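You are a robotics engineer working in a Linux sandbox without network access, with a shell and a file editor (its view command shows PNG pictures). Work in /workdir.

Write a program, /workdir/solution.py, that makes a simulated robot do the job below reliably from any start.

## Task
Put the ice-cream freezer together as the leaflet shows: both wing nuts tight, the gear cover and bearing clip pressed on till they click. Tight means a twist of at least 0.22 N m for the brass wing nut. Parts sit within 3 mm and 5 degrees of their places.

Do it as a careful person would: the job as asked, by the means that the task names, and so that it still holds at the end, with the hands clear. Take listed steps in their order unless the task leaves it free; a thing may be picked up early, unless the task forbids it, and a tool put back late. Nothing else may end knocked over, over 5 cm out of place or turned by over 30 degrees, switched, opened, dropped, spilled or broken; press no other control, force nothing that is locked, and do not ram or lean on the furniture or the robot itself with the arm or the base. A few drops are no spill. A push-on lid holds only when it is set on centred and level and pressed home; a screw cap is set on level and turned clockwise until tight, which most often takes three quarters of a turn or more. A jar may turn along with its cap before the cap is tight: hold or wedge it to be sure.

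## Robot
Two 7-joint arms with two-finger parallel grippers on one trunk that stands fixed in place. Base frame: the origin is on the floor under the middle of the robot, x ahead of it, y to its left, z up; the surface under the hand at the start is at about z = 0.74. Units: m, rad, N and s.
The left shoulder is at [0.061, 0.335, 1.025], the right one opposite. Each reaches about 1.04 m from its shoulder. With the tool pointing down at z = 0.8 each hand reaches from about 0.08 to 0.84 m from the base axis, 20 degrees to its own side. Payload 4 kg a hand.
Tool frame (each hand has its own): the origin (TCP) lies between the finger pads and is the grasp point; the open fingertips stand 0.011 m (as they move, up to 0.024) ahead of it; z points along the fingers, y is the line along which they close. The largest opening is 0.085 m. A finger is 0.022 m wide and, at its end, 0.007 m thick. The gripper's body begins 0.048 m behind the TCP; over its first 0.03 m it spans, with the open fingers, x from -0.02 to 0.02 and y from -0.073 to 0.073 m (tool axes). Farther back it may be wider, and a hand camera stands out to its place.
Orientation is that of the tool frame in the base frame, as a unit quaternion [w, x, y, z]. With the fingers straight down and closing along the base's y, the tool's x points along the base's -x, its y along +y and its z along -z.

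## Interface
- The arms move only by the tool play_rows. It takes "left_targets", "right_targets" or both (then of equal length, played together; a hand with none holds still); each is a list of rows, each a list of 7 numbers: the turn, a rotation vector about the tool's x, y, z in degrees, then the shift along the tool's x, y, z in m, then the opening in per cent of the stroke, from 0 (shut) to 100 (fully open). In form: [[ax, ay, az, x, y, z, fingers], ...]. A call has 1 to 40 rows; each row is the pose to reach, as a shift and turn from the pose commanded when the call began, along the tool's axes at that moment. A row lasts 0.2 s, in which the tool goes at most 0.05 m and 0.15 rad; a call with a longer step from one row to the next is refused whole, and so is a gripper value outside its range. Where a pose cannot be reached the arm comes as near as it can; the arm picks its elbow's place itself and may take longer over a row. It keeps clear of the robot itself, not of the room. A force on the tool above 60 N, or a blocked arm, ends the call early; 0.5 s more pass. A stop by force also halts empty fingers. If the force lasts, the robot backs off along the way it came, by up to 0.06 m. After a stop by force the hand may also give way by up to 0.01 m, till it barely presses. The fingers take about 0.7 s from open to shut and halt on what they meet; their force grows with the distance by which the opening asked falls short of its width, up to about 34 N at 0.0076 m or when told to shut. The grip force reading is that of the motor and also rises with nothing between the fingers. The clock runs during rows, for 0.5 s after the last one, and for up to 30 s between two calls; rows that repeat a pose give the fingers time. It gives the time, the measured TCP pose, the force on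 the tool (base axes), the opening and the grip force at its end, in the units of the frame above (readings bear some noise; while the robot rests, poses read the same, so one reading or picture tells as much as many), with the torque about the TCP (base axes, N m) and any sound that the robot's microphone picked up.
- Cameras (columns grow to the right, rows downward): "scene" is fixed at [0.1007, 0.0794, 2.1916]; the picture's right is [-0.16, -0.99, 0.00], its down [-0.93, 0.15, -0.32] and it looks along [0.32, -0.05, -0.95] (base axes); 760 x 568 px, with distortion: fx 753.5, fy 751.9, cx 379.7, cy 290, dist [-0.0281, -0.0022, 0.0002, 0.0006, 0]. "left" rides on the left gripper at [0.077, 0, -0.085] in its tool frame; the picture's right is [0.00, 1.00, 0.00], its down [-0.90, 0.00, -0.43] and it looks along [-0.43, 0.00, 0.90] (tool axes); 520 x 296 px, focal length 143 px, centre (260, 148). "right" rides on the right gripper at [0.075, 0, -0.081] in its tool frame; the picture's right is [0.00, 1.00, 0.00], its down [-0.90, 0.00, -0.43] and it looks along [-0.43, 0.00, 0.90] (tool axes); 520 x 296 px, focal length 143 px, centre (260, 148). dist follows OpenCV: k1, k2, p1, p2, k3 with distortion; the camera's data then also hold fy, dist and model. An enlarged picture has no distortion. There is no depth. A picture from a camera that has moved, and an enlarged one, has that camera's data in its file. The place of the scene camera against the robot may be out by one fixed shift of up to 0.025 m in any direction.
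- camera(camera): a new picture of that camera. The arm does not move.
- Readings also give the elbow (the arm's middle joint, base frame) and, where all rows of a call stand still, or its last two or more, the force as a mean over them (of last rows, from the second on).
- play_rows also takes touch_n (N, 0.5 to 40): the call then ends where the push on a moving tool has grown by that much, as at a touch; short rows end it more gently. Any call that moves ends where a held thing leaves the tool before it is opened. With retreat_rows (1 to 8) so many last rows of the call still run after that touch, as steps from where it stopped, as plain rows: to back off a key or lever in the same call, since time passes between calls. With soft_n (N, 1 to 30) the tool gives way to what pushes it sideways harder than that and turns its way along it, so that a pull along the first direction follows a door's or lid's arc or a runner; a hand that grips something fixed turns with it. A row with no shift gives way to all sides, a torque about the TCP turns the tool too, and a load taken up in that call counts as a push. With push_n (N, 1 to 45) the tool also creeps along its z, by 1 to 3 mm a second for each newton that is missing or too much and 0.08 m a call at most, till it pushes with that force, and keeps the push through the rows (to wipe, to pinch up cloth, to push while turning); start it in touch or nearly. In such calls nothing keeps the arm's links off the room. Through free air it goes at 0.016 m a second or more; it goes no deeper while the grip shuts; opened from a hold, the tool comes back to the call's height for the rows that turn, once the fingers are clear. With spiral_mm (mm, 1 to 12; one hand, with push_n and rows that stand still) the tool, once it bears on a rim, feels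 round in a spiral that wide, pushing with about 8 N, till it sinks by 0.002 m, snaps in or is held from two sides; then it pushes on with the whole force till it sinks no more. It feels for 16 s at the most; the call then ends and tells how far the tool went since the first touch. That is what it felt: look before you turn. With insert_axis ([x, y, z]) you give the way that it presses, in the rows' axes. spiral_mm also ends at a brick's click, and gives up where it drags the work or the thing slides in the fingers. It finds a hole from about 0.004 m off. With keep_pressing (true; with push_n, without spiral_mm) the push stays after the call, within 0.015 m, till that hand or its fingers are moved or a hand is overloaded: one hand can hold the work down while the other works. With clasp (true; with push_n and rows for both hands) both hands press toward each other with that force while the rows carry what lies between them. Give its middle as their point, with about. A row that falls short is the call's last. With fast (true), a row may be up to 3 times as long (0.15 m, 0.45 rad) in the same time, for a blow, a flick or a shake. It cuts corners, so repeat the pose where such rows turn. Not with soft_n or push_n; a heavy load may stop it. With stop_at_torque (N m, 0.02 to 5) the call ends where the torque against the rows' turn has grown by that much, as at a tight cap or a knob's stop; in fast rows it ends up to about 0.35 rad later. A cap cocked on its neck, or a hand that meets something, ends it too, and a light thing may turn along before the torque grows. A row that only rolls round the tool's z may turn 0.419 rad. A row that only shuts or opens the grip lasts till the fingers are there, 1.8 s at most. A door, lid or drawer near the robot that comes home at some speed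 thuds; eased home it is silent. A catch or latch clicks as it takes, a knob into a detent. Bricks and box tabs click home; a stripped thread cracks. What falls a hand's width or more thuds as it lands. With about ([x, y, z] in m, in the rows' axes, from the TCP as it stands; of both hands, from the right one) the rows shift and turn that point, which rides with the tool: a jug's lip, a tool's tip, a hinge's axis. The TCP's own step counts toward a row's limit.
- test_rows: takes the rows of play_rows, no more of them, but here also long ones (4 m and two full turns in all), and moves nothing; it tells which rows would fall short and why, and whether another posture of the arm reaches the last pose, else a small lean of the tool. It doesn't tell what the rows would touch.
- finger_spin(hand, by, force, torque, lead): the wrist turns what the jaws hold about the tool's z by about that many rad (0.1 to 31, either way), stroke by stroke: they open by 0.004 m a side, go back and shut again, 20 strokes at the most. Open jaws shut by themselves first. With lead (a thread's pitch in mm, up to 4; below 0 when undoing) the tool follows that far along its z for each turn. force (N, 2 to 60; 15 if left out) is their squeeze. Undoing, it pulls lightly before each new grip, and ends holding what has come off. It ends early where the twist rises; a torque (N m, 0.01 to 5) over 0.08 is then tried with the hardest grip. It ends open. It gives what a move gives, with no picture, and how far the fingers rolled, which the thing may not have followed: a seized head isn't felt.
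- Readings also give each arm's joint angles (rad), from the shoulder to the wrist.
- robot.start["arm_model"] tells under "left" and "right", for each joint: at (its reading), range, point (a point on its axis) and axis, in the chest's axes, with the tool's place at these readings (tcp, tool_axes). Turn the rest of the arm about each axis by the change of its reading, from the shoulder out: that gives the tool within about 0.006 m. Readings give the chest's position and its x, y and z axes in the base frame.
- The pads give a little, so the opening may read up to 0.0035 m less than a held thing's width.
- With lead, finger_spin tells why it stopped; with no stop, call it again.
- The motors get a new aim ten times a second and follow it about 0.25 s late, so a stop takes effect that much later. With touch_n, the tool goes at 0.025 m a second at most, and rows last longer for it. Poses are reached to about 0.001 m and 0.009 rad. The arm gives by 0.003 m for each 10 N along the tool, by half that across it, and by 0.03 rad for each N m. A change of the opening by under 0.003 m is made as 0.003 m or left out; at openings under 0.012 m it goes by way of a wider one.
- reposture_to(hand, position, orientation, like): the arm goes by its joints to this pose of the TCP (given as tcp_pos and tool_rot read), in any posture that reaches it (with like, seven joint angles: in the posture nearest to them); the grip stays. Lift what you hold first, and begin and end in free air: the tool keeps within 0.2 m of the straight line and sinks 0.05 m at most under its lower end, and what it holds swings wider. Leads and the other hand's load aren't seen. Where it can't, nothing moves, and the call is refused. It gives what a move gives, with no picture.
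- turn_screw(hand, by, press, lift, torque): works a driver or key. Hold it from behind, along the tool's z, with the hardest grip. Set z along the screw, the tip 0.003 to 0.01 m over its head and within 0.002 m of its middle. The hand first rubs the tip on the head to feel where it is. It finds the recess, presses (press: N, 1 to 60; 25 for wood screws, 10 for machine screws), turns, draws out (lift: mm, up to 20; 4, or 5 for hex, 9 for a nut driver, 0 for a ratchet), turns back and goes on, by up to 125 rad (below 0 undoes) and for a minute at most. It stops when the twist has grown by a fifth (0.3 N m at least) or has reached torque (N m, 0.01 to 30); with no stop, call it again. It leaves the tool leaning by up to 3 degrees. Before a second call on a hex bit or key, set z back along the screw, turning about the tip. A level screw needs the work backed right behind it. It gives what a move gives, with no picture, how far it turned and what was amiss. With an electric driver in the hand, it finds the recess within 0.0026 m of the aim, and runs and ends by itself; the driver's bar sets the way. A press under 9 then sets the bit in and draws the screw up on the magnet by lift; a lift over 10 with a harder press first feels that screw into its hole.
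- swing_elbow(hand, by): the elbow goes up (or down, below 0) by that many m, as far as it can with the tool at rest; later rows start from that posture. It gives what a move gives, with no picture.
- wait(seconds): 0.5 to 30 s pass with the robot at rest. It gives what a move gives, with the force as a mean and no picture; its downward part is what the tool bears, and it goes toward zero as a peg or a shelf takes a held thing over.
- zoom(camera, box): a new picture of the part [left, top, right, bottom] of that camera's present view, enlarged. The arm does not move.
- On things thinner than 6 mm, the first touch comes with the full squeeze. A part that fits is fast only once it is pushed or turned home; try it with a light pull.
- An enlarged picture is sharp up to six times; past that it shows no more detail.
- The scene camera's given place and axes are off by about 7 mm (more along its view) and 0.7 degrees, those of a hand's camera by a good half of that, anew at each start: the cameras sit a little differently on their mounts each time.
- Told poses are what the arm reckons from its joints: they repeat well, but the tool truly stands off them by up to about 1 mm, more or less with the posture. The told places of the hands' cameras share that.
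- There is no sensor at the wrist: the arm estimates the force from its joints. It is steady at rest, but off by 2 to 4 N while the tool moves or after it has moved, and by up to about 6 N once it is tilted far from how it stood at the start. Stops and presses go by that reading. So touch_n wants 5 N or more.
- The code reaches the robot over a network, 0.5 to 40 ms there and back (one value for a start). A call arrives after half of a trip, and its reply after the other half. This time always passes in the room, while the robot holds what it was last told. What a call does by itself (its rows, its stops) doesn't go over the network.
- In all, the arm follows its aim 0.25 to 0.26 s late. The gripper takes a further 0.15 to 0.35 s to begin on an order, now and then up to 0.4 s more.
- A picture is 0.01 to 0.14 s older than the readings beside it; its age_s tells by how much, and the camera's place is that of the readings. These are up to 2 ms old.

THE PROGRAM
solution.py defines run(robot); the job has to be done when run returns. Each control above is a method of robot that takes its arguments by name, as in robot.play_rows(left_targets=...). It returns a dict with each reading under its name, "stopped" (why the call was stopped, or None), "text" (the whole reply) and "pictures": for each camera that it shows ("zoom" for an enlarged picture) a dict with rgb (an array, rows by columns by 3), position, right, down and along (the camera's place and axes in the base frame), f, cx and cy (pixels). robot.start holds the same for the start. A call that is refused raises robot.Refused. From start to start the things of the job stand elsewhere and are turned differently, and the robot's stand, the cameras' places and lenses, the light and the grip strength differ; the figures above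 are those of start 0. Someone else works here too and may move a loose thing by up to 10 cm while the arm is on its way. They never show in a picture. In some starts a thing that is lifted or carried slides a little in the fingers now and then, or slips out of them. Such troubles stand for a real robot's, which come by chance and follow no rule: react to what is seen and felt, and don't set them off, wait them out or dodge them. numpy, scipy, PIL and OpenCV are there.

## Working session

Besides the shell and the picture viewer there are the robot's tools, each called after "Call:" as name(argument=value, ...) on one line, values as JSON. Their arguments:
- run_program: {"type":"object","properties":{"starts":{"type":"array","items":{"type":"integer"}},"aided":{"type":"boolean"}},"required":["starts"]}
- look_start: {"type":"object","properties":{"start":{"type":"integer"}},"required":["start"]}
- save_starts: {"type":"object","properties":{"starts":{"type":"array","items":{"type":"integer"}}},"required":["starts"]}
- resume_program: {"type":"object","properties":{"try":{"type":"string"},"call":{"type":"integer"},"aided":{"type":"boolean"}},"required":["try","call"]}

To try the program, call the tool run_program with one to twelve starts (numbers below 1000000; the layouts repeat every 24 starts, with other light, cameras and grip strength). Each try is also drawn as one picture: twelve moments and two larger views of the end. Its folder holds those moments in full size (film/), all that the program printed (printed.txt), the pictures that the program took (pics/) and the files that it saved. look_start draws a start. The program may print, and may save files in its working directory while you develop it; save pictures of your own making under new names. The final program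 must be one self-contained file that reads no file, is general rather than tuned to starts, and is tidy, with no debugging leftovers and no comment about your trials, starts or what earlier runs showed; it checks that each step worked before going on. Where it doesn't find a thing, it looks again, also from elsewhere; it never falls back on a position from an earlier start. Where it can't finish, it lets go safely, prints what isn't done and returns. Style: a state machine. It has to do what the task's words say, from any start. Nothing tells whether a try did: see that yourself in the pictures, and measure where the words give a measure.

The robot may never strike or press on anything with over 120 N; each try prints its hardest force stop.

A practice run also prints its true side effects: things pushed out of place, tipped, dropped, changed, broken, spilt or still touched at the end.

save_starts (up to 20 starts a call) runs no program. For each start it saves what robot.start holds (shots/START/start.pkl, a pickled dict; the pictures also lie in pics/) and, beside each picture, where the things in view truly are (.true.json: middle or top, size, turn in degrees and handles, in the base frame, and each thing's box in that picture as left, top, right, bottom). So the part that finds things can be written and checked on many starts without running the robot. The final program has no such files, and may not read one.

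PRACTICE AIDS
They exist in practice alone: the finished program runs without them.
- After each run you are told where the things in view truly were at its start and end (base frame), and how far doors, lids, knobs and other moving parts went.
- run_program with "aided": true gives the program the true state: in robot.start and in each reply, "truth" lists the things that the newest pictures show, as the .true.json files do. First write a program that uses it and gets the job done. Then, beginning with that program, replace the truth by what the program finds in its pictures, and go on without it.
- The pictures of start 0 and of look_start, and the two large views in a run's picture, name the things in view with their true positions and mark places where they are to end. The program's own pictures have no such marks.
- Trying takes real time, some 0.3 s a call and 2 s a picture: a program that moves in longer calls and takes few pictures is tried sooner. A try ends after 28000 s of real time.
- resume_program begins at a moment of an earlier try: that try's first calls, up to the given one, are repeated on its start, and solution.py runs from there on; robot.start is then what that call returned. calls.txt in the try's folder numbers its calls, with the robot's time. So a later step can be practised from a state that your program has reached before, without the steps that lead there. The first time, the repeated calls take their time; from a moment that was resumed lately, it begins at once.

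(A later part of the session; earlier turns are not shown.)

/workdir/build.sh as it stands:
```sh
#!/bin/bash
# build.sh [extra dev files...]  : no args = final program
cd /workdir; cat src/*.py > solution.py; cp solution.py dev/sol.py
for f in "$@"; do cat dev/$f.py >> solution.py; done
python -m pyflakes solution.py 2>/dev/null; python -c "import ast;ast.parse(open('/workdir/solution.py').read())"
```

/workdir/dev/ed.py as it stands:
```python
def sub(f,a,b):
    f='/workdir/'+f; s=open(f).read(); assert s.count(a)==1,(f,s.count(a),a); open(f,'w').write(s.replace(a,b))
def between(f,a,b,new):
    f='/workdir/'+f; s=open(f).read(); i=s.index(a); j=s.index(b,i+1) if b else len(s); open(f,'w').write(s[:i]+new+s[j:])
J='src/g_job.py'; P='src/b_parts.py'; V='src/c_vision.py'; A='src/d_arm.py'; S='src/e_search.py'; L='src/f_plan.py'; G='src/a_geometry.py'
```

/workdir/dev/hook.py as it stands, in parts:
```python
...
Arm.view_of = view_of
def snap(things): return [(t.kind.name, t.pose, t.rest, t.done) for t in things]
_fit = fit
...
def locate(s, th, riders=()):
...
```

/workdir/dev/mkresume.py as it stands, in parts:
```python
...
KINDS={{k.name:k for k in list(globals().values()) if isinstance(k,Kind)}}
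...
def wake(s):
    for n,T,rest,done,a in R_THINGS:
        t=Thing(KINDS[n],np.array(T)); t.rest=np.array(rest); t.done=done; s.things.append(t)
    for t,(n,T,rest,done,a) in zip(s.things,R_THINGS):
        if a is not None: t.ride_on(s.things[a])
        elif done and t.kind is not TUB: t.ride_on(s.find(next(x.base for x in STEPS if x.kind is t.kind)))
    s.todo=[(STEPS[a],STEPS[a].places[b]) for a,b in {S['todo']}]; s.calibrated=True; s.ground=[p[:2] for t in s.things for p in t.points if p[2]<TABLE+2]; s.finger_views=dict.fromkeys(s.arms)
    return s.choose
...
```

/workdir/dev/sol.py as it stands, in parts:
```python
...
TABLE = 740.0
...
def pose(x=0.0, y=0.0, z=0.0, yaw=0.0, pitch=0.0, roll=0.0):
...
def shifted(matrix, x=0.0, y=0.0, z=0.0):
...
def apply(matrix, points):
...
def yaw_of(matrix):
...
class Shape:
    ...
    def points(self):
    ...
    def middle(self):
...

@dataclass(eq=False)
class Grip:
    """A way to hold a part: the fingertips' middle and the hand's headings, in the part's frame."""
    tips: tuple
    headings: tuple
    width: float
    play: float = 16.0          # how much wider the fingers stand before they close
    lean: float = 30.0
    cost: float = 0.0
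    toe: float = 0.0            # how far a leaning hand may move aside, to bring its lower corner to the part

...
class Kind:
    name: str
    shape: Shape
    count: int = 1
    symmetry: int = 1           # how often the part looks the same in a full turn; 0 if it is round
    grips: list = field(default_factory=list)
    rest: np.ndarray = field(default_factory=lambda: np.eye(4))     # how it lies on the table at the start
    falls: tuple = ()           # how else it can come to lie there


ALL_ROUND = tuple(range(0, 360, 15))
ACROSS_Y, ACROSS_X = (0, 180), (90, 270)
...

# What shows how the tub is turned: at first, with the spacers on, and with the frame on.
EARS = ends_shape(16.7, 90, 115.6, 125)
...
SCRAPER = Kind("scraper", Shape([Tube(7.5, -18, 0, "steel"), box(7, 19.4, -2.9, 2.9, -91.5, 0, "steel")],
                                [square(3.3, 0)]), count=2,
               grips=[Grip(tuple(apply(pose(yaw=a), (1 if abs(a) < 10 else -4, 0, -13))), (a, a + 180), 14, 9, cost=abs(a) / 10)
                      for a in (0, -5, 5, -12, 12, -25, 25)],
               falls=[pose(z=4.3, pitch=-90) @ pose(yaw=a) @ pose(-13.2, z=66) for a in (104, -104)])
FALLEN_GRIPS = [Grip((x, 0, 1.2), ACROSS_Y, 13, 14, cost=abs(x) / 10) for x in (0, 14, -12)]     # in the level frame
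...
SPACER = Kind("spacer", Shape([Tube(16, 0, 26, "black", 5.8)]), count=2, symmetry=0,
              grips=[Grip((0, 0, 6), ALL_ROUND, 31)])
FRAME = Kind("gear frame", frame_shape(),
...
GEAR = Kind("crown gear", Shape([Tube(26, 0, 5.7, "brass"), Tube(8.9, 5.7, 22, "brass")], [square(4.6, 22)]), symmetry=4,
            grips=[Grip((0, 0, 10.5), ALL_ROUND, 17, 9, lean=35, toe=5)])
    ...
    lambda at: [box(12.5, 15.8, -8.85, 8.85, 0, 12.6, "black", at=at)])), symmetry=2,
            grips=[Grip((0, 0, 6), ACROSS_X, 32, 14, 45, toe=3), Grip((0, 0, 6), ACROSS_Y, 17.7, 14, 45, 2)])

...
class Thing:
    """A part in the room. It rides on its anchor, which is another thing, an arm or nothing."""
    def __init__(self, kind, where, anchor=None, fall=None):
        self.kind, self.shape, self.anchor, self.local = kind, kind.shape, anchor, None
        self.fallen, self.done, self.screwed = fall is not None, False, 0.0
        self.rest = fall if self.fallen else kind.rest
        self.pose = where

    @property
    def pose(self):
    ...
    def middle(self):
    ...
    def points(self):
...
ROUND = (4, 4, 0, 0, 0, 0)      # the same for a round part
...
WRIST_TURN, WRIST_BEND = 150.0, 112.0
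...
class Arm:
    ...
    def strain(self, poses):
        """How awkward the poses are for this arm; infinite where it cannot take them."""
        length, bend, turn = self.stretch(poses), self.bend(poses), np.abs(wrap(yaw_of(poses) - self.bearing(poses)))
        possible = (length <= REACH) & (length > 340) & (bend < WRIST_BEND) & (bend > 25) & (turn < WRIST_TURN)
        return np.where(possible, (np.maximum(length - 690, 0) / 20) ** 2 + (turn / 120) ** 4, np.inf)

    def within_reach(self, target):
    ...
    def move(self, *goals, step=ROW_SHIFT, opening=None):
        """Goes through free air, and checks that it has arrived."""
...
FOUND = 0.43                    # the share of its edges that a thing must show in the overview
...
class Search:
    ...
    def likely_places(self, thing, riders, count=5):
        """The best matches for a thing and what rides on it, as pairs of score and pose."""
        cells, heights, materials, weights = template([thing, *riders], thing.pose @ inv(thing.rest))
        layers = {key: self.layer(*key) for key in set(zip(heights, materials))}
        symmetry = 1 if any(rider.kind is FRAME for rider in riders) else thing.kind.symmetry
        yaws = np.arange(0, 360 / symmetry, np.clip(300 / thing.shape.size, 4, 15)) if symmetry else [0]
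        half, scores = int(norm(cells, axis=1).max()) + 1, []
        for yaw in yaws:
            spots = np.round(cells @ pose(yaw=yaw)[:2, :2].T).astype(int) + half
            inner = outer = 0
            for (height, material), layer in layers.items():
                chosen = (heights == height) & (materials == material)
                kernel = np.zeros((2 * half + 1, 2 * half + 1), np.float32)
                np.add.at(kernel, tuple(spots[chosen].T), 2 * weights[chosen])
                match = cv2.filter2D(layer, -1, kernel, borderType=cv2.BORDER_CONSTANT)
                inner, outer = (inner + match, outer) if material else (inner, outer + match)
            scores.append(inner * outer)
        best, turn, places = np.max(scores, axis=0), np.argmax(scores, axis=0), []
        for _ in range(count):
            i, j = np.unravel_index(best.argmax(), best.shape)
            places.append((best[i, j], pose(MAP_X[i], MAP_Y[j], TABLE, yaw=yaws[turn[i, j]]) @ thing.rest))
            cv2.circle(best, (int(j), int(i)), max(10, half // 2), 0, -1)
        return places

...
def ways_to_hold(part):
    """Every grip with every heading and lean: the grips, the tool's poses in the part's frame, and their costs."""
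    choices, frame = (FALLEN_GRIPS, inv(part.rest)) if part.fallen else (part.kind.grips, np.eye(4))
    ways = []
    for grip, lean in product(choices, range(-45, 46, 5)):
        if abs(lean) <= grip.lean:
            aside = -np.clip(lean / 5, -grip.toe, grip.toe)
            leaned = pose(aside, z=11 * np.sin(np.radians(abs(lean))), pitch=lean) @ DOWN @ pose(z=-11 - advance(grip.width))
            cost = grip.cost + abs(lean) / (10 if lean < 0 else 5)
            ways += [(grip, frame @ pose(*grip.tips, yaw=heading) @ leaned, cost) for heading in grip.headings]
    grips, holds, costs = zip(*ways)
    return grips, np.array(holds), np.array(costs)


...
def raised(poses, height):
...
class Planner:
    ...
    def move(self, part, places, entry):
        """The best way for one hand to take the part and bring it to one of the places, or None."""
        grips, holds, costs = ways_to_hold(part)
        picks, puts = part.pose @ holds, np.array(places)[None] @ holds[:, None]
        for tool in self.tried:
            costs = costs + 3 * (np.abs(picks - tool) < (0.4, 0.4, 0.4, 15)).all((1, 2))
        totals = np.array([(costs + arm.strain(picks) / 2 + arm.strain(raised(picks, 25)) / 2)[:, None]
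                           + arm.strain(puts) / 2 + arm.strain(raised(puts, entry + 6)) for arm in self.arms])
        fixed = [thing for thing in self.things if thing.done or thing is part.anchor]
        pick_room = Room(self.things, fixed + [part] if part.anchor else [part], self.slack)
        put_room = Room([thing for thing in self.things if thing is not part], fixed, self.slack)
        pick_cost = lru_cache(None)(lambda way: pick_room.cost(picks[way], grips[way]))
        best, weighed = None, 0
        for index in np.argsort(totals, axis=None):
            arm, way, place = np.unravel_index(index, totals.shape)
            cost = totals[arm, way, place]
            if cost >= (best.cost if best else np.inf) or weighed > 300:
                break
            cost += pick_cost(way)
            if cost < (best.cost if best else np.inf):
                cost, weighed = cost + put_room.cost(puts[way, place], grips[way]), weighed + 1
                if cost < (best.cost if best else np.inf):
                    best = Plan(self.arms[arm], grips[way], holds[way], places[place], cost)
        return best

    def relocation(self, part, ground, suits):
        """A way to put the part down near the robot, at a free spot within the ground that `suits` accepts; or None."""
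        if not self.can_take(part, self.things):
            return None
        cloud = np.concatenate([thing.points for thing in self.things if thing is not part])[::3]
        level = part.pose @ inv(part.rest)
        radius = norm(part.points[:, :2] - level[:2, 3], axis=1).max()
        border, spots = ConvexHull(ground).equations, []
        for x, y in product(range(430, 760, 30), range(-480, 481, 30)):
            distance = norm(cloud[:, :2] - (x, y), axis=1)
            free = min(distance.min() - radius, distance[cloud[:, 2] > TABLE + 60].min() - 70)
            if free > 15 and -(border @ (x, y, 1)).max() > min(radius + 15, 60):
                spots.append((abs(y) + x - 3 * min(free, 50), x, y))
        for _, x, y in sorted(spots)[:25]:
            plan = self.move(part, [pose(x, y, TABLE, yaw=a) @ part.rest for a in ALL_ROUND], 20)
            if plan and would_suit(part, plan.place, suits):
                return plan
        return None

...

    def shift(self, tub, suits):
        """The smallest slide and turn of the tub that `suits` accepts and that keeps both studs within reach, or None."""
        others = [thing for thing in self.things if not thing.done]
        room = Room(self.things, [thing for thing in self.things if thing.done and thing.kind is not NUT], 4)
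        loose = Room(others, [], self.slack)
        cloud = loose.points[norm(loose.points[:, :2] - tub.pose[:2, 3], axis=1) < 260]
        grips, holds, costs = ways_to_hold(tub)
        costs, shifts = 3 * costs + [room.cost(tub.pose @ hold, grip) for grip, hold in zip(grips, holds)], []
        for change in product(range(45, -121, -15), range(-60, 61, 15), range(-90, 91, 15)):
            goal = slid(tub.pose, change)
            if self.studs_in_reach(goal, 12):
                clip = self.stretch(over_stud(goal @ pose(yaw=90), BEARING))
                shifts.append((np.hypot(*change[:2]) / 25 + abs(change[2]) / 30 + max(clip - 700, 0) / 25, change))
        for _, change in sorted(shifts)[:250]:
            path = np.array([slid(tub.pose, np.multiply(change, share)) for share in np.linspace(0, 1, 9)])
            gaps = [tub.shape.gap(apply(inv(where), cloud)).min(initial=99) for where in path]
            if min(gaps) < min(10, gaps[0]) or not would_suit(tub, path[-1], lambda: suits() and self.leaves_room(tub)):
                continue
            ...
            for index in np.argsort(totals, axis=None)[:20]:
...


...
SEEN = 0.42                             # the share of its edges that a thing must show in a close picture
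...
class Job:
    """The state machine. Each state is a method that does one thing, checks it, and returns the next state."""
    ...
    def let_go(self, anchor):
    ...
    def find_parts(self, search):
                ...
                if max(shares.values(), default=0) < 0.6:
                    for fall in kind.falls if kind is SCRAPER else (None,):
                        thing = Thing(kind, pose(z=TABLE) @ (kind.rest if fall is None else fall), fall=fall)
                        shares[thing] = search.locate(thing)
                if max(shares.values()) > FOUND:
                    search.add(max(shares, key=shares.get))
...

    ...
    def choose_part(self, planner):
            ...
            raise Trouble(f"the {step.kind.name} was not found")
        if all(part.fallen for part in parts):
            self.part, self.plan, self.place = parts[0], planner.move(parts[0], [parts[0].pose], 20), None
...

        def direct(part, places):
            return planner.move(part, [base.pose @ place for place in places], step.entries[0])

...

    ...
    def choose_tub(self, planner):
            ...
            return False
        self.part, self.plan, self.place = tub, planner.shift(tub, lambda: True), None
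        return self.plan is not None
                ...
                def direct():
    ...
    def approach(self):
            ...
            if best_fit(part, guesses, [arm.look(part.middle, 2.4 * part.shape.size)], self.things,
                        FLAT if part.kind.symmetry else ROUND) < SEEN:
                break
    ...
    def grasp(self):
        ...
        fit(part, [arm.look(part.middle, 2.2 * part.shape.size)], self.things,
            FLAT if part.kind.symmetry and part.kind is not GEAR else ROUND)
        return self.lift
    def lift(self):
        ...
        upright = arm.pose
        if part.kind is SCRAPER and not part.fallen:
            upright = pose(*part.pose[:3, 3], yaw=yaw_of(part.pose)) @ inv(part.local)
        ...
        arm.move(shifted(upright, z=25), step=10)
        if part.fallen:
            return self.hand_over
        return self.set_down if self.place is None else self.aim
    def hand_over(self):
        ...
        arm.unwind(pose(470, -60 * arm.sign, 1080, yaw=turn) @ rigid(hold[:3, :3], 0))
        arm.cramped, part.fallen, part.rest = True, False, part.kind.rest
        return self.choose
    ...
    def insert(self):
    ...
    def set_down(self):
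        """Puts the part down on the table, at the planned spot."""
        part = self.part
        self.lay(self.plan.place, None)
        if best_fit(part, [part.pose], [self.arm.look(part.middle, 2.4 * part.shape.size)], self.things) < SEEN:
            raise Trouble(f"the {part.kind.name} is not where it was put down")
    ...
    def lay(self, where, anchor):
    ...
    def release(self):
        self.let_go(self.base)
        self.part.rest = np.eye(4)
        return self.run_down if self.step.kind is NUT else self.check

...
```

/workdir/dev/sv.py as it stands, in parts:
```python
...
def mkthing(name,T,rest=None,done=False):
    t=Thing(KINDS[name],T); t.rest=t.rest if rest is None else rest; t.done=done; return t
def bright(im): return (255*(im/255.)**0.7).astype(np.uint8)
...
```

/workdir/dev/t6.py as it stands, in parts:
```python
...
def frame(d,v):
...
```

```bash
cd /workdir && python3 dev/lg.py 020_start89 0 48 "" 200 | grep -v "FIT\|==" | sed -n '1,60p' | cut -c1-150 | grep -v " [0-9]r t" | head -40; python3 dev/sv.py 020_start89 "[10,14]" -2x1.5
```

```text
1 l 17r  (399.8 449.9 1080.4 0.1 0.1 0) e(-0.2 -0.1 0.4) F(1 -1 0) Tz-0.10 w60.0 J81,23,1442  
2 r 30r  (507.6 -86.9 801.4 -98.8 30.0 -0.1) e(1.0 -0.4 0) F(2 -1 2) Tz0.09 w55.9 J44,-51,1336  
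4 r 2r  (505.3 -86.3 795.4 -99.4 29.9 0) e(0.2 -0.2 0) F(1 0 1) Tz0.08 w56.2 J43,-50,1334  
8 r 2r  (504.9 -86.3 769.2 -98.7 30.4 0.4) e(0 -0.1 0) F(2 -0 2) Tz0.20 w42.2 J41,-43,1317  
10 r 6r  (506.0 -85.8 799.5 -98.7 30.4 0.4) e(1.1 0.5 0.3) F(-1 -1 1) Tz-0.03 w42.2 J43,-49,1336  
11 r 40r  (505.5 -86.0 930.1 -99.0 30.1 0.3) e(-1.5 14.0 -34.1) F(0 1 0) Tz0.07 w12.5 J54,-73,1395 the held thing left the tool
11 TIPFAIL the wing nut has slipped out of the fingers
12 r 2r  (505.5 -86.2 930.4 -99.0 30.1 0.4) e(-0.5 -0.4 130.9) F(1 0 2) Tz0.18 w56.2 J54,-73,1395  
13 r 7r  (506.2 -85.5 1016.9 -99.0 30.1 0.4) e(0.7 0.7 -0.7) F(2 -1 1) Tz0.07 w56.2 J64,-86,1416  
14 r reposture_to {position: [0.4, -0.45, 1.08], orientation: [0, 1.0, 0, 0], like: [-0.33, 0.15, 0, 1.55, 0, 1.4, 0.33]} (400.0 -449.9 1079.7 0.1 0.2
15 l 29r  (514.6 166.4 805.9 60.1 30.0 0) e(-0.1 -0.1 -0.1) F(4 -1 1) Tz-0.37 w46.7 J69,-33,1294  
17 l 2r  (510.6 164.2 799.7 60.1 30.0 0) e(-0.2 0.6 -0.3) F(4 -1 1) Tz-0.56 w46.7 J68,-32,1293  
21 l 2r  (510.7 163.6 771.5 60.2 29.8 0.4) e(-0.1 0.1 0.1) F(4 -0 0) Tz-0.42 w30.0 J66,-31,1276  
23 l 6r  (511.1 163.0 802.3 60.2 29.8 0.4) e(0.4 -0.6 0.8) F(3 -1 -0) Tz-0.50 w30.0 J69,-34,1294  
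24 l 40r  (499.2 200.7 1096.5 -16.7 -60.1 -0.3) e(-0.8 0.7 -0.9) F(-1 -1 2) Tz-0.03 w29.6 J-11,-50,1440  
25 l 12r  (500.8 199.7 1005.2 -17.4 -60.0 0.2) e(0.8 -0.3 233.9) F(-1 -1 1) Tz-0.02 w29.6 J-48,51,1389  {left hand out of reach, approached as far as 
25 TIPFAIL the left arm could not reach its goal
26 l 2r  (500.8 199.7 1005.3 -17.4 -60.0 0.2) e(0 0 0.1) F(-1 -2 1) Tz0.01 w46.7 J-48,51,1389  {heard: thud}
27 l 12r  (501.3 199.7 1163.6 -17.3 -60.1 0.3) e(0.5 0 0.6) F(-1 -1 1) Tz-0.02 w46.7 J-26,110,1415  
28 l reposture_to {position: [0.4, 0.45, 1.08], orientation: [0, 1.0, 0, 0], like: [-0.33, 0.15, 0, 1.55, 0, 1.4, 0.33]} (400.2 450.2 1079.7 -0.2 0.1 
29 r 38r  (874.6 -39.4 804.1 29.1 -30.1 -0.2) e(1.7 -1.3 1.9) F(1 1 0) Tz0.00 w31.5 J48,12,1138  
30 TIPFAIL the bearing clip is not where it was
31 r 28r  (874.4 -39.1 1171.4 31.8 -48.8 -4.5) e(-0.2 0.3 0.1) F(3 1 -1) Tz-0.03 w31.5 J58,12,1281  
32 r reposture_to {position: [0.4, -0.45, 1.08], orientation: [0, 1.0, 0, 0], like: [-0.33, 0.15, 0, 1.55, 0, 1.4, 0.33]} (399.5 -450.3 1080.2 0 -0.2 
33 l 27r  (845.0 310.5 939.3 -2.8 -20.1 -0.1) e(0.6 1.3 1.0) F(-0 -0 1) Tz-0.10 w27.7 J69,1,1233  
35 l 2r  (842.8 309.2 933.2 -2.8 -20.1 -0.1) e(0 0.4 0.9) F(-0 -1 0) Tz-0.14 w27.7 J68,1,1237  
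37 l 10r t (842.8 308.4 884.7 -3.4 -20.1 -0.1) e(0.1 -0.2 -1.6) F(-1 -2 -0) Tz-0.11 w27.7 J60,2,1229  
39 l 2r  (842.7 308.6 879.1 -4.0 -19.8 0.4) e(-0.1 -0.1 0) F(-0 -2 0) Tz-0.06 w12.2 J60,2,1227  
41 l 6r  (842.2 309.0 908.8 -4.0 -19.7 0.3) e(-0.5 0.4 -0.3) F(1 -1 -1) Tz-0.12 w12.2 J64,2,1233  
42 l 32r  (720.5 269.6 881.7 -5.3 -45.3 -0.2) e(0.5 -0.4 -0.2) F(-2 -1 -0) Tz0.09 w12.2 J-10,-2,1355  
43 l 2r  (720.5 269.6 881.9 -5.3 -45.3 -0.2) e(0 0 0.2) F(-2 -1 0) Tz0.08 w28.1 J-10,-2,1355  
44 l 2r  (720.5 269.6 881.9 -5.3 -45.3 -0.2) e(0 0 0) F(-2 -2 0) Tz0.09 w69.9 J-10,-2,1355  
45 l 6r  (720.7 269.1 1002.7 -5.3 -45.3 0) e(0.2 -0.5 0.8) F(-2 -2 -1) Tz0.09 w69.9 J9,-2,1402  
46 l 21r  (642.4 269.4 959.3 -0.1 0.1 0) e(0 -0.2 -0.7) F(2 -1 -0) Tz-0.12 w84.7 J77,-6,1339  
47 TIPPED dasher [{name: dasher, centre: [0.787, 0.267, 0.82], size: [0.082, 0.082, 0.16], yaw: -94.0, tilt: 0, foot_top_z: [0.74, 0.9]}]
48 l 31r  (704.5 452.5 892.0 72.4 1.0 -0.1) e(-0.2 0.1 -0.3) F(1 -1 -1) Tz-0.09 w23.6 J80,-58,1259  
```

View /workdir/pics/m.png

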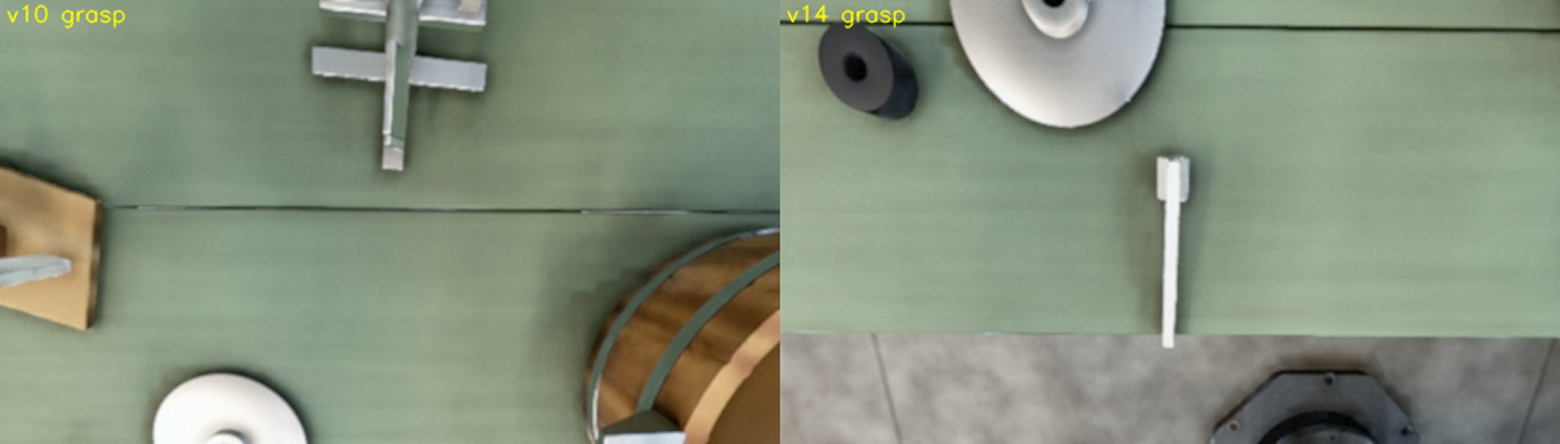

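```bash
cd /workdir && python3 - <<'E'
import sys; sys.path.insert(0,'dev')
from ed import *
sub(P,'''@dataclass(eq=False)
class Kind:''','''@dataclass(eq=False)
class Fall:
    """A way in which a dropped part can come to lie. Its grips are in the level frame, whose x runs along the part."""
    rest: np.ndarray
    grips: list
    righting: tuple = ()        # the turns about the level y from which it drops on its feet; if none, it changes hands


@dataclass(eq=False)
class Kind:''')
sub(P,'''    falls: tuple = ()           # how else it can come to lie there
''','''    falls: list = field(default_factory=list)
''')
sub(P,'''# What shows how the tub''','''def blade_grips(width):
    return [Grip((x, 0, 1.5), ACROSS_Y, width, 14, cost=abs(x) / 10) for x in (0, 12, -12)]


def on_side(z, spin, half_length, width, righting):
    return [Fall(pose(z=z, pitch=90) @ pose(z=-half_length, yaw=spin), [Grip((0, 0, z / 2 - 3), ACROSS_Y, width, 14, 40)], righting)]


# What shows how the tub''')
between(P,'''               falls=[pose(z=4.3''','''LID = ''','''               falls=[Fall(pose(z=z, pitch=pitch) @ pose(yaw=spin) @ pose(-x, z=66), blade_grips(width))
                      for z, pitch, spin, x, width in ((4.3, -90, 104, 13.2, 13), (4.3, -90, -104, 13.2, 13),
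                                                       (5, -78.8, 0, 7, 5.8), (0, -90, 180, 19.4, 5.8))])
''')
sub(P,'''grips=[Grip((0, 0, 6), ALL_ROUND, 31)])''','''grips=[Grip((0, 0, 6), ALL_ROUND, 31)], falls=on_side(16, 0, 13, 31, (-70, 70)))''')
sub(P,'''Grip((0, 0, 6), ACROSS_Y, 17.7, 14, 45, 2)])''','''Grip((0, 0, 6), ACROSS_Y, 17.7, 14, 45, 2)],
            falls=on_side(8.85, 90, 12, 32, (-70,)))''')
sub(P,'''        self.fallen, self.done, self.screwed = fall is not None, False, 0.0
        self.rest = fall if self.fallen else kind.rest
        self.pose = where
''','''        self.fall, self.done, self.screwed = fall, False, 0.0
        self.pose = where

    @property
    def rest(self):
        """How it lies in its level frame."""
        return np.eye(4) if isinstance(self.anchor, Thing) else (self.fall or self.kind).rest

    @property
    def symmetry(self):
        return 1 if self.fall else self.kind.symmetry
''')
sub(J,'''        self.let_go(self.base)
        self.part.rest = np.eye(4)
''','''        self.let_go(self.base)
''')
sub(S,'else thing.kind.symmetry','else thing.symmetry')
sub(L,'''    choices, frame = (FALLEN_GRIPS, inv(part.rest)) if part.fallen else (part.kind.grips, np.eye(4))
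''','''    choices, frame = (part.fall.grips, inv(part.rest)) if part.fall else (part.kind.grips, np.eye(4))
''')
sub(L,'''        radius = norm(part.points[:, :2] - level[:2, 3], axis=1).max()
''','''        radius = norm(part.points[:, :2] - level[:2, 3], axis=1).max()
        rests = [pose(pitch=turn) @ part.rest for turn in part.fall.righting] if part.fall else []
        rests = [shifted(rest, z=-apply(rest, part.shape.points)[:, 2].min()) for rest in rests] or [part.rest]
''')
sub(L,'''[pose(x, y, TABLE, yaw=a) @ part.rest for a in ALL_ROUND], 20)''','''[pose(x, y, TABLE, yaw=a) @ rest for a in ALL_ROUND for rest in rests], 20)''')
sub(A,'''(bend > 25) & (turn < WRIST_TURN)
''','''(bend > 25) & (turn < WRIST_TURN)
        possible &= poses[..., 2, 2] < -0.68        # the tool leans by 47 degrees at the most
''')
sub(J,'''                    for fall in kind.falls if kind is SCRAPER else (None,):
                        thing = Thing(kind, pose(z=TABLE) @ (kind.rest if fall is None else fall), fall=fall)
                        shares[thing] = search.locate(thing)
                if max(shares.values()) > FOUND:''','''                    for fall in [None] * (kind is not SCRAPER) + kind.falls * self.calibrated:
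                        thing = Thing(kind, pose(z=TABLE) @ (fall or kind).rest, fall=fall)
                        shares[thing] = search.locate(thing)
                if max(shares.values(), default=0) > FOUND:''')
between(J,'''        if all(part.fallen for part in parts):''','''        def direct(part, places):''','''        if all(part.fall for part in parts):
            part = self.part = parts[0]
            self.plan = planner.relocation(part, self.ground) if part.fall.righting else planner.move(part, [part.pose], 20)
            self.place = None
            return
        parts = [part for part in parts if part.anchor in self.arms] or [part for part in parts if not part.fall]

''')
sub(L,'def relocation(self, part, ground, suits):','def relocation(self, part, ground, suits=lambda: True):')
sub(L,'def shift(self, tub, suits):','def shift(self, tub, suits=lambda: True):')
sub(J,'planner.shift(tub, lambda: True)','planner.shift(tub)')
sub(J,'FLAT if part.kind.symmetry else ROUND) < SEEN','FLAT if part.symmetry else ROUND) < SEEN')
sub(J,'FLAT if part.kind.symmetry and part.kind is not GEAR','FLAT if part.symmetry and part.kind is not GEAR')
sub(J,'if part.kind is SCRAPER and not part.fallen:','if part.kind is SCRAPER and not part.fall:')
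sub(J,'''        if part.fallen:
            return self.hand_over''','''        if part.fall and not part.fall.righting:
            return self.hand_over''')
sub(J,'arm.cramped, part.fallen, part.rest = True, False, part.kind.rest','arm.cramped, part.fall = True, None')
sub(J,'''        """Puts the part down on the table, at the planned spot."""
        part = self.part
        self.lay(self.plan.place, None)
''','''        """Puts the part down on the table, at the planned spot and on its feet."""
        part = self.part
        self.lay(self.plan.place, None)
        if part.fall:
            part.pose, part.fall = pose(*part.middle[:2], TABLE, yaw=yaw_of(part.pose)), None
''')
sub('dev/hook.py',"def snap(things): return [(t.kind.name, t.pose, t.rest, t.done) for t in things]","def snap(things): return [(t.kind.name, t.pose, t.rest, t.done) for t in things]")
sub('dev/sv.py',"t=Thing(KINDS[name],T); t.rest=t.rest if rest is None else rest; t.done=done; return t","t=Thing(KINDS[name],T,fall=next((f for f in KINDS[name].falls if rest is not None and np.allclose(f.rest,rest)),None)); t.done=done; return t")
sub('dev/mkresume.py',"t=Thing(KINDS[n],np.array(T)); t.rest=np.array(rest); t.done=done","t=Thing(KINDS[n],np.array(T),fall=next((f for f in KINDS[n].falls if np.allclose(f.rest,rest)),None)); t.done=done")
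E
grep -n "fallen\b\|\.rest\b" src/*.py | cut -c1-170
```

```text
src/b_parts.py:199:        return np.eye(4) if isinstance(self.anchor, Thing) else (self.fall or self.kind).rest
src/c_vision.py:113:    gone, share, inside = np.zeros(6), 0.0, thing.rest if about is None else inv(about) @ thing.pose
src/e_search.py:82:        cells, heights, materials, weights = template([thing, *riders], thing.pose @ inv(thing.rest))
src/e_search.py:100:            places.append((best[i, j], pose(MAP_X[i], MAP_Y[j], TABLE, yaw=yaws[turn[i, j]]) @ thing.rest))
src/f_plan.py:16:    choices, frame = (part.fall.grips, inv(part.rest)) if part.fall else (part.kind.grips, np.eye(4))
src/f_plan.py:119:        level = part.pose @ inv(part.rest)
src/f_plan.py:121:        rests = [pose(pitch=turn) @ part.rest for turn in part.fall.righting] if part.fall else []
src/f_plan.py:122:        rests = [shifted(rest, z=-apply(rest, part.shape.points)[:, 2].min()) for rest in rests] or [part.rest]
src/g_job.py:237:                        thing = Thing(kind, pose(z=TABLE) @ (fall or kind).rest, fall=fall)
src/g_job.py:366:            guesses = [before @ inv(part.rest) @ pose(yaw=a) @ part.rest for a in turns]
src/g_job.py:415:        """Turns a fallen part upright in the air, and offers it to the other hand."""
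```

```bash
cd /workdir && python3 - <<'E'
import sys; sys.path.insert(0,'dev')
from ed import *
sub(A,'''        possible &= poses[..., 2, 2] < -0.68        # the tool leans by 47 degrees at the most
''','')
sub(L,'''        totals = np.array([(costs + arm.strain(picks) / 2 + arm.strain(raised(picks, 25)) / 2)[:, None]
''','''        too_flat = np.where(puts[..., 2, 2] < -0.68, 0, np.inf)
        totals = np.array([(costs + arm.strain(picks) / 2 + arm.strain(raised(picks, 25)) / 2)[:, None] + too_flat
''')
sub(L,'''for rest in rests] or [part.rest]''','''for rest in rests] or [part.kind.rest]''')
open('dev/resurvey.py','w').write('''
_w3 = Job.wake
def wake3(s):
    _w3(s); return s.survey
Job.wake = wake3
''')
E
echo "STOP_AFTER=6" > dev/six.py; ./build.sh hook resume resurvey stopafter six; tail -2 runs/020_start89/calls.txt
```

```text
142 309.2 s zoom
143 312.6 s play_rows
```

Call:
resume_program(try="020_start89", call=143, aided=true)

```text
start 89: the program ran to its end; ended at 319 s after 0 calls; force stops 0; side effects: ic spacer0 on the floor; ic nut0 on the floor; picture: runs/021_start89/film.png
truly, at the start (base frame, m): wooden freezer tub middle [0.638, 0.072, 0.827], turned -87.0 degrees; cream cylinder middle [0.839, 0.091, 0.802], turned -83.0 degrees; dasher middle [0.852, 0.31, 0.82], turned -93.0 degrees; white scraper middle [0.702, 0.449, 0.804], turned -108.0 degrees; white scraper middle [0.724, 0.514, 0.804], turned 72.0 degrees; cylinder lid middle [0.591, 0.372, 0.749], turned 171.0 degrees; blue gear frame middle [0.724, -0.199, 0.76], turned -91.0 degrees; black spacer middle [0.507, 0.155, 0.753], turned -80.0 degrees; black spacer middle [0.562, 0.46, 0.753], turned 113.0 degrees; brass crown gear middle [0.489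, 0.029, 0.751], turned 110.0 degrees; freezer crank middle [0.586, -0.239, 0.751], turned 162.0 degrees; brass wing nut middle [0.507, -0.076, 0.751], turned -10.0 degrees; brass wing nut middle [0.57, -0.378, 0.751], turned 122.0 degrees; blue gear cover middle [0.71, -0.42, 0.754], turned 157.0 degrees; black bearing clip middle [0.882, -0.032, 0.75], turned -151.0 degrees
truly, at the end (base frame, m): wooden freezer tub middle [0.638, 0.072, 0.827], turned -87.0 degrees; cream cylinder middle [0.637, 0.071, 0.814], turned -105.0 degrees; dasher middle [0.773, 0.267, 0.82], turned -95.0 degrees; white scraper middle [0.479, 0.321, 0.747], turned 179.0 degrees; white scraper middle [0.725, 0.519, 0.804], turned 71.0 degrees; cylinder lid middle [0.591, 0.372, 0.749], turned 171.0 degrees; blue gear frame middle [0.724, -0.199, 0.76], turned -91.0 degrees; black spacer middle [0.466, 0.614, 0.015], turned -68.0 degrees; black spacer middle [0.562, 0.46, 0.753], turned 113.0 degrees; brass crown gear middle [0.489, 0.029, 0.751], turned 110.0 degrees; freezer crank middle [0.586, -0.239, 0.751], turned 162.0 degrees; brass wing nut middle [0.396, -0.589, 0.007], turned 20.0 degrees; brass wing nut middle [0.57, -0.378, 0.751], turned 122.0 degrees; blue gear cover middle [0.71, -0.42, 0.754], turned 157.0 degrees; black bearing clip middle [0.908, -0.078, 0.75], turned -152.0 degrees
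Traceback (most recent call last):
  File "solution.py", line 1925, in dev_run
    try: job.run()
         ~~~~~~~^^
  File "solution.py", line 1200, in run
    state = state()
  File "solution.py", line 1920, in wrapped
    r = fn()
  File "solution.py", line 1954, in wake3
    _w3(s); return s.survey
    ~~~^^^
  File "solution.py", line 1944, in wake
    t=Thing(KINDS[n],np.array(T)); t.rest=np.array(rest); t.done=done; s.things.append(t)
                                   ^^^^^^
AttributeError: property 'rest' of 'Thing' object has no setter

left 14 t 0
```

```bash
cd /workdir && python3 dev/mkresume.py 018_start89 79 && echo "STOP_AFTER=3" > dev/six.py; ./build.sh hook resume resurvey stopafter six
```

```text
todo 13
```

Call:
resume_program(try="020_start89", call=143, aided=true)

```text
start 89: the program ran to its end; ended at 657 s after 203 calls; force stops 0; side effects: ic spacer0 on the floor; ic nut0 on the floor; picture: runs/022_start89/film.png
truly, at the start (base frame, m): wooden freezer tub middle [0.638, 0.072, 0.827], turned -87.0 degrees; cream cylinder middle [0.839, 0.091, 0.802], turned -83.0 degrees; dasher middle [0.852, 0.31, 0.82], turned -93.0 degrees; white scraper middle [0.702, 0.449, 0.804], turned -108.0 degrees; white scraper middle [0.724, 0.514, 0.804], turned 72.0 degrees; cylinder lid middle [0.591, 0.372, 0.749], turned 171.0 degrees; blue gear frame middle [0.724, -0.199, 0.76], turned -91.0 degrees; black spacer middle [0.507, 0.155, 0.753], turned -80.0 degrees; black spacer middle [0.562, 0.46, 0.753], turned 113.0 degrees; brass crown gear middle [0.489, 0.029, 0.751], turned 110.0 degrees; freezer crank middle [0.586, -0.239, 0.751], turned 162.0 degrees; brass wing nut middle [0.507, -0.076, 0.751],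 turned -10.0 degrees; brass wing nut middle [0.57, -0.378, 0.751], turned 122.0 degrees; blue gear cover middle [0.71, -0.42, 0.754], turned 157.0 degrees; black bearing clip middle [0.882, -0.032, 0.75], turned -151.0 degrees
truly, at the end (base frame, m): wooden freezer tub middle [0.638, 0.072, 0.827], turned -87.0 degrees; cream cylinder middle [0.637, 0.071, 0.814], turned -105.0 degrees; dasher middle [0.637, 0.072, 0.836], turned -87.0 degrees; white scraper middle [0.636, 0.099, 0.82], turned 93.0 degrees; white scraper middle [0.638, 0.046, 0.82], turned -87.0 degrees; cylinder lid middle [0.591, 0.372, 0.749], turned 171.0 degrees; blue gear frame middle [0.724, -0.199, 0.76], turned -91.0 degrees; black spacer middle [0.562, 0.46, 0.753], turned 113.0 degrees; brass crown gear middle [0.489, 0.029, 0.751], turned 110.0 degrees; freezer crank middle [0.586, -0.239, 0.751], turned 162.0 degrees; brass wing nut middle [0.396, -0.589, 0.007], turned 20.0 degrees; brass wing nut middle [0.57, -0.378, 0.751], turned 122.0 degrees; blue gear cover middle [0.71, -0.42, 0.754], turned 157.0 degrees; black bearing clip middle [0.908, -0.078, 0.75], turned -152.0 degrees; leaflet middle [1.03, 0.062, 0.873], turned -89.0 degrees
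solution.py:1881: UserWarning: Gimbal lock detected. Setting third angle to zero since it is not possible to uniquely determine all angles.
  if not q: note(th, a, views, others, freedom, blurs, r)
left 10 t 657.3
```

```bash
cd /workdir && python3 dev/lg.py 022_start89 0 300 "FIT.*(scraper|spacer|clip)|!!|PLAN|== (hand|put|rec)|reposture" 175 | cut -c1-175 | head -70
```

```text
29 FIT#8 scraper [1] share 0.63 d(-0.7 0.3 0 0 0 -1.5) (723.7 514.5 850.5 70.0 4.0 -0.1) TRUE (724 515 850) yaw 71 tilt 3
29 FIT#9 scraper [1, 2] share 0.19 d(-0.1 0.6 0 0 0 8.8) (705.2 456.2 850.4 -99.7 4.0 0.6) TRUE (724 515 850) yaw 71 tilt 3
29 FIT#10 scraper [1, 2] share 0.19 d(-0.1 0.1 0 0 0 -0.1) (705.4 456.3 850.4 -99.8 4.0 0.6) TRUE (724 515 850) yaw 71 tilt 3
29 FIT#11 scraper [] share 0.00 d(0 0 0 0) (-66.0 -12.8 747.5 90.0 14.0 -90.0) TRUE (435 322 763) yaw 179 tilt 78
29 FIT#12 scraper [] share 0.00 d(0 0 0 0) (-66.0 12.8 747.5 -90.0 14.0 90.0) TRUE (435 322 763) yaw 179 tilt 78
29 FIT#13 scraper [6, 0, 5] share 0.59 d(0 0 0.1 0) (524.4 320.7 751.0 178.8 -78.8 0) TRUE (435 322 763) yaw 179 tilt 78
29 FIT#14 scraper [6, 0, 5] share 0.43 d(0 0 0 0) (523.6 320.9 759.4 -1.3 90.0 0) TRUE (435 322 763) yaw 179 tilt 78
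29 FIT#16 spacer [0, 6] share 0.52 d(0 0 0 0) (562.0 460.4 740.0 0) TRUE (562 460 740) yaw 113 tilt 0
29 FIT#17 spacer [] share 0.00 d(0 0 0 0) (-13.0 0 756.0 0 90.0 0) TRUE (562 460 740) yaw 113 tilt 0
29 FIT#18 spacer [] share 0.00 d(0 0 0 0) (0 0 740.0 0) TRUE (562 460 740) yaw 113 tilt 0
29 FIT#19 spacer [] share 0.00 d(0 0 0 0) (-13.0 0 756.0 0 90.0 0) TRUE (562 460 740) yaw 113 tilt 0
29 FIT#20 bearing clip [10, 3, 9] share 0.62 d(0 0 0 0) (906.8 -78.5 740.0 27.5) TRUE (908 -78 740) yaw -152 tilt 0
29 FIT#21 bearing clip [] share 0.00 d(0 0 0 0) (-12.0 0 748.9 90.0 0 90.0) TRUE (908 -78 740) yaw -152 tilt 0
59 FIT#32 scraper [1, 15] share 0.62 d(-0.7 0.2 0 0 0 -1.2) (723.7 514.3 850.4 70.1 4.0 -0.1) TRUE (724 515 850) yaw 71 tilt 3
59 FIT#33 scraper [1, 15, 2] share 0.19 d(-0.4 1.0 0 0 0 -11.3) (705.3 456.1 850.4 -120.0 3.9 -0.8) TRUE (724 515 850) yaw 71 tilt 3
59 FIT#34 scraper [1, 15, 2] share 0.20 d(0 0.2 0 0 0 -0.8) (705.5 456.1 850.4 -120.9 3.9 -0.8) TRUE (724 515 850) yaw 71 tilt 3
59 FIT#35 scraper [] share 0.00 d(0 0 0 0) (-66.0 -12.8 747.5 90.0 14.0 -90.0) TRUE (435 322 763) yaw 179 tilt 78
59 FIT#36 scraper [] share 0.00 d(0 0 0 0) (-66.0 12.8 747.5 -90.0 14.0 90.0) TRUE (435 322 763) yaw 179 tilt 78
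59 FIT#37 scraper [6, 14, 0] share 0.61 d(0 0 0 0) (523.7 320.5 751.0 178.8 -78.8 0) TRUE (435 322 763) yaw 179 tilt 78
59 FIT#38 scraper [6, 14, 0] share 0.53 d(0 0 0 0) (523.4 322.2 759.4 -0.2 90.0 0) TRUE (435 322 763) yaw 179 tilt 78
59 FIT#40 spacer [0, 14, 6] share 0.53 d(0 0 0 0) (561.5 460.3 740.0 0) TRUE (562 460 740) yaw 113 tilt 0
59 FIT#41 spacer [] share 0.00 d(0 0 0 0) (-13.0 0 756.0 0 90.0 0) TRUE (562 460 740) yaw 113 tilt 0
59 FIT#42 spacer [] share 0.00 d(0 0 0 0) (0 0 740.0 0) TRUE (562 460 740) yaw 113 tilt 0
59 FIT#43 spacer [] share 0.00 d(0 0 0 0) (-13.0 0 756.0 0 90.0 0) TRUE (562 460 740) yaw 113 tilt 0
59 FIT#44 bearing clip [24, 17, 10] share 0.61 d(0 0 0 0) (907.6 -78.5 740.0 27.3) TRUE (908 -78 740) yaw -152 tilt 0
59 FIT#45 bearing clip [] share 0.00 d(0 0 0 0) (-12.0 0 748.9 90.0 0 90.0) TRUE (908 -78 740) yaw -152 tilt 0
59 PLAN left  dasher cost 1.0 (767.7 267.7 877.5 -20.5 -10.0 0) -> (632.3 72.2 893.5 -12.2 -10.0 0) cpu 0
92 PLAN left  scraper cost 1.1 (723.6 514.0 862.3 70.1 -1.0 -0.1) -> (636.4 49.9 877.5 -87.8 -5.0 0) cpu 0
94 FIT#61 scraper [37] share 0.75 d(-0.8 -0.5 0 0 0 1.6) (723.9 513.3 850.5 71.7 4.0 0) TRUE (724 515 850) yaw 71 tilt 3
96 FIT#62 scraper [38] share 0.75 d(-0.2 0.1 0 0) (723.7 513.2 850.5 71.6 4.0 0) TRUE (724 515 850) yaw 71 tilt 3
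100 FIT#63 scraper [39] share 0.71 d(-0.2 -0.9 0 0 0 1.1) (724.6 512.7 850.5 72.8 4.0 0.1) TRUE (725 515 850) yaw 72 tilt 2
109 FIT#67 scraper [42] share 0.66 d(0.2 0 -0.4 0) (636.2 49.3 988.5 -87.9 0 0.4) TRUE (638 49 988) yaw -88 tilt 1
109 FIT#68 scraper [42] share 0.73 d(1.4 0.1 0.7 0.3 0.7 -0.2) (636.3 48.1 989.7 -88.1 0.7 0.6) TRUE (638 49 988) yaw -88 tilt 1
127 FIT#73 scraper [45] share 0.64 d(-0.1 0 0.2 0 0.1 0) (636.9 49.1 989.3 -86.7 0.1 0.1) TRUE (639 49 990) yaw -86 tilt 1
127 FIT#74 scraper [45] share 0.71 d(0.8 0.3 1.6 -0.3 1.8 0.2) (637.2 48.2 990.7 -86.5 1.8 -0.1) TRUE (639 49 990) yaw -86 tilt 1
149 FIT#77 scraper [46, 47] share 0.59 d(-0.6 0.1 0 0 0 -0.9) (636.8 49.2 875.7 -87.4) TRUE (638 50 866) yaw -87 tilt 3
149 FIT#78 scraper [46, 47] share 0.64 d(0.3 0 0 0 0 -0.6) (636.7 48.9 870.2 -87.1) TRUE (638 50 866) yaw -87 tilt 3
149 FIT#79 scraper [46, 47] share 0.73 d(-0.3 0 0 0 0 -1.2) (636.8 49.3 865.7 -87.7) TRUE (638 50 866) yaw -87 tilt 3
149 PLAN left reloc scraper cost 0 (457.6 321.9 765.3 -1.2) -> (457.6 321.9 765.3 -1.2) cpu 0
151 FIT#80 scraper [49] share 0.76 d(0 2.5 0.1 -0.5 0 -0.1) (523.7 318.0 751.0 178.2 -78.8 0) TRUE (435 322 763) yaw 179 tilt 78
153 FIT#81 scraper [50] share 0.78 d(0 0.2 0 0.2) (523.7 317.7 751.0 178.4 -78.8 0) TRUE (435 322 763) yaw 179 tilt 78
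157 FIT#82 scraper [51] share 0.73 d(-0.1 0.4 0.3 0.3 0 0.1) (524.0 317.3 751.0 178.7 -78.8 0) TRUE (435 318 763) yaw -177 tilt 79
159 == hand_over scraper
161 FIT#83 scraper [52] share 0.65 d(-0.1 0.1 0 0 -0.1 0) (464.9 450.9 1065.2 179.1 -78.3 1.1) TRUE (375 451 1077) yaw -180 tilt 78
161 FIT#84 scraper [52] share 0.66 d(-0.3 0.2 -0.1 -0.2 -0.2 0.2) (464.8 450.8 1065.0 179.8 -78.4 0.2) TRUE (375 451 1077) yaw -180 tilt 78
162 l reposture_to {position: [0.47, -0.06, 1.08], orientation: [-0.45, -0.55, 0.55, -0.45], like: [-0.33, 0.15, 0, 1.55, 0, 1.4, 0.33]} (470.1 -59.8 1080.0 -91.5 -78.8 1.4)  
162 PLAN right  scraper cost 2.8 (470.1 -96.0 1155.4 89.8 -24.8 0) -> (634.7 82.3 879.1 93.4 -25.0 0) cpu 0
164 FIT#85 scraper [53] share 0.76 d(-5.3 -1.8 0 0 0 0.5) (471.9 -92.3 1142.0 90.3 0.2 0) TRUE (472 -86 1142) yaw 90 tilt 4
166 FIT#86 scraper [54] share 0.68 d(0 0.3 0 0 0 -0.4) (471.6 -92.3 1142.0 90.0 0.2 0) TRUE (472 -86 1142) yaw 90 tilt 4
172 l reposture_to {position: [0.4, 0.45, 1.08], orientation: [0, 1.0, 0, 0], like: [-0.33, 0.15, 0, 1.55, 0, 1.4, 0.33]} (400.2 450.8 1079.8 0 0.1 0.1)  F(1 -1 -0) Tz-0.28 w2
173 FIT#87 scraper [55] share 0.55 d(0.6 0.5 0 0 0 0.3) (471.1 -91.7 1142.0 90.2 0.2 0) TRUE (471 -85 1142) yaw 90 tilt 4
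181 FIT#91 scraper [58] share 0.55 d(0 0 0 0 -0.7 0) (636.0 92.4 988.3 93.5 -0.9 -0.4) TRUE (636 99 988) yaw 94 tilt 5
181 FIT#92 scraper [58] share 0.80 d(-1.2 -0.1 -1.7 -0.3 -4.9 0.3) (636.1 91.1 986.5 93.9 -5.0 -0.8) TRUE (636 99 988) yaw 94 tilt 5
203 FIT#95 scraper [59, 60] share 0.70 d(1.1 -0.4 0 0 0 -0.6) (636.3 93.1 875.7 93.3) TRUE (636 94 866) yaw 93 tilt 1
203 FIT#96 scraper [59, 60] share 0.78 d(-0.1 0 0 0 0 -0.4) (636.3 93.0 870.2 93.5) TRUE (636 94 866) yaw 93 tilt 1
203 FIT#97 scraper [59, 60] share 0.80 d(-0.4 0 0 0 0 -0.3) (636.3 92.6 865.7 93.6) TRUE (636 94 866) yaw 93 tilt 1
203 !! left 10 t 657.3
```

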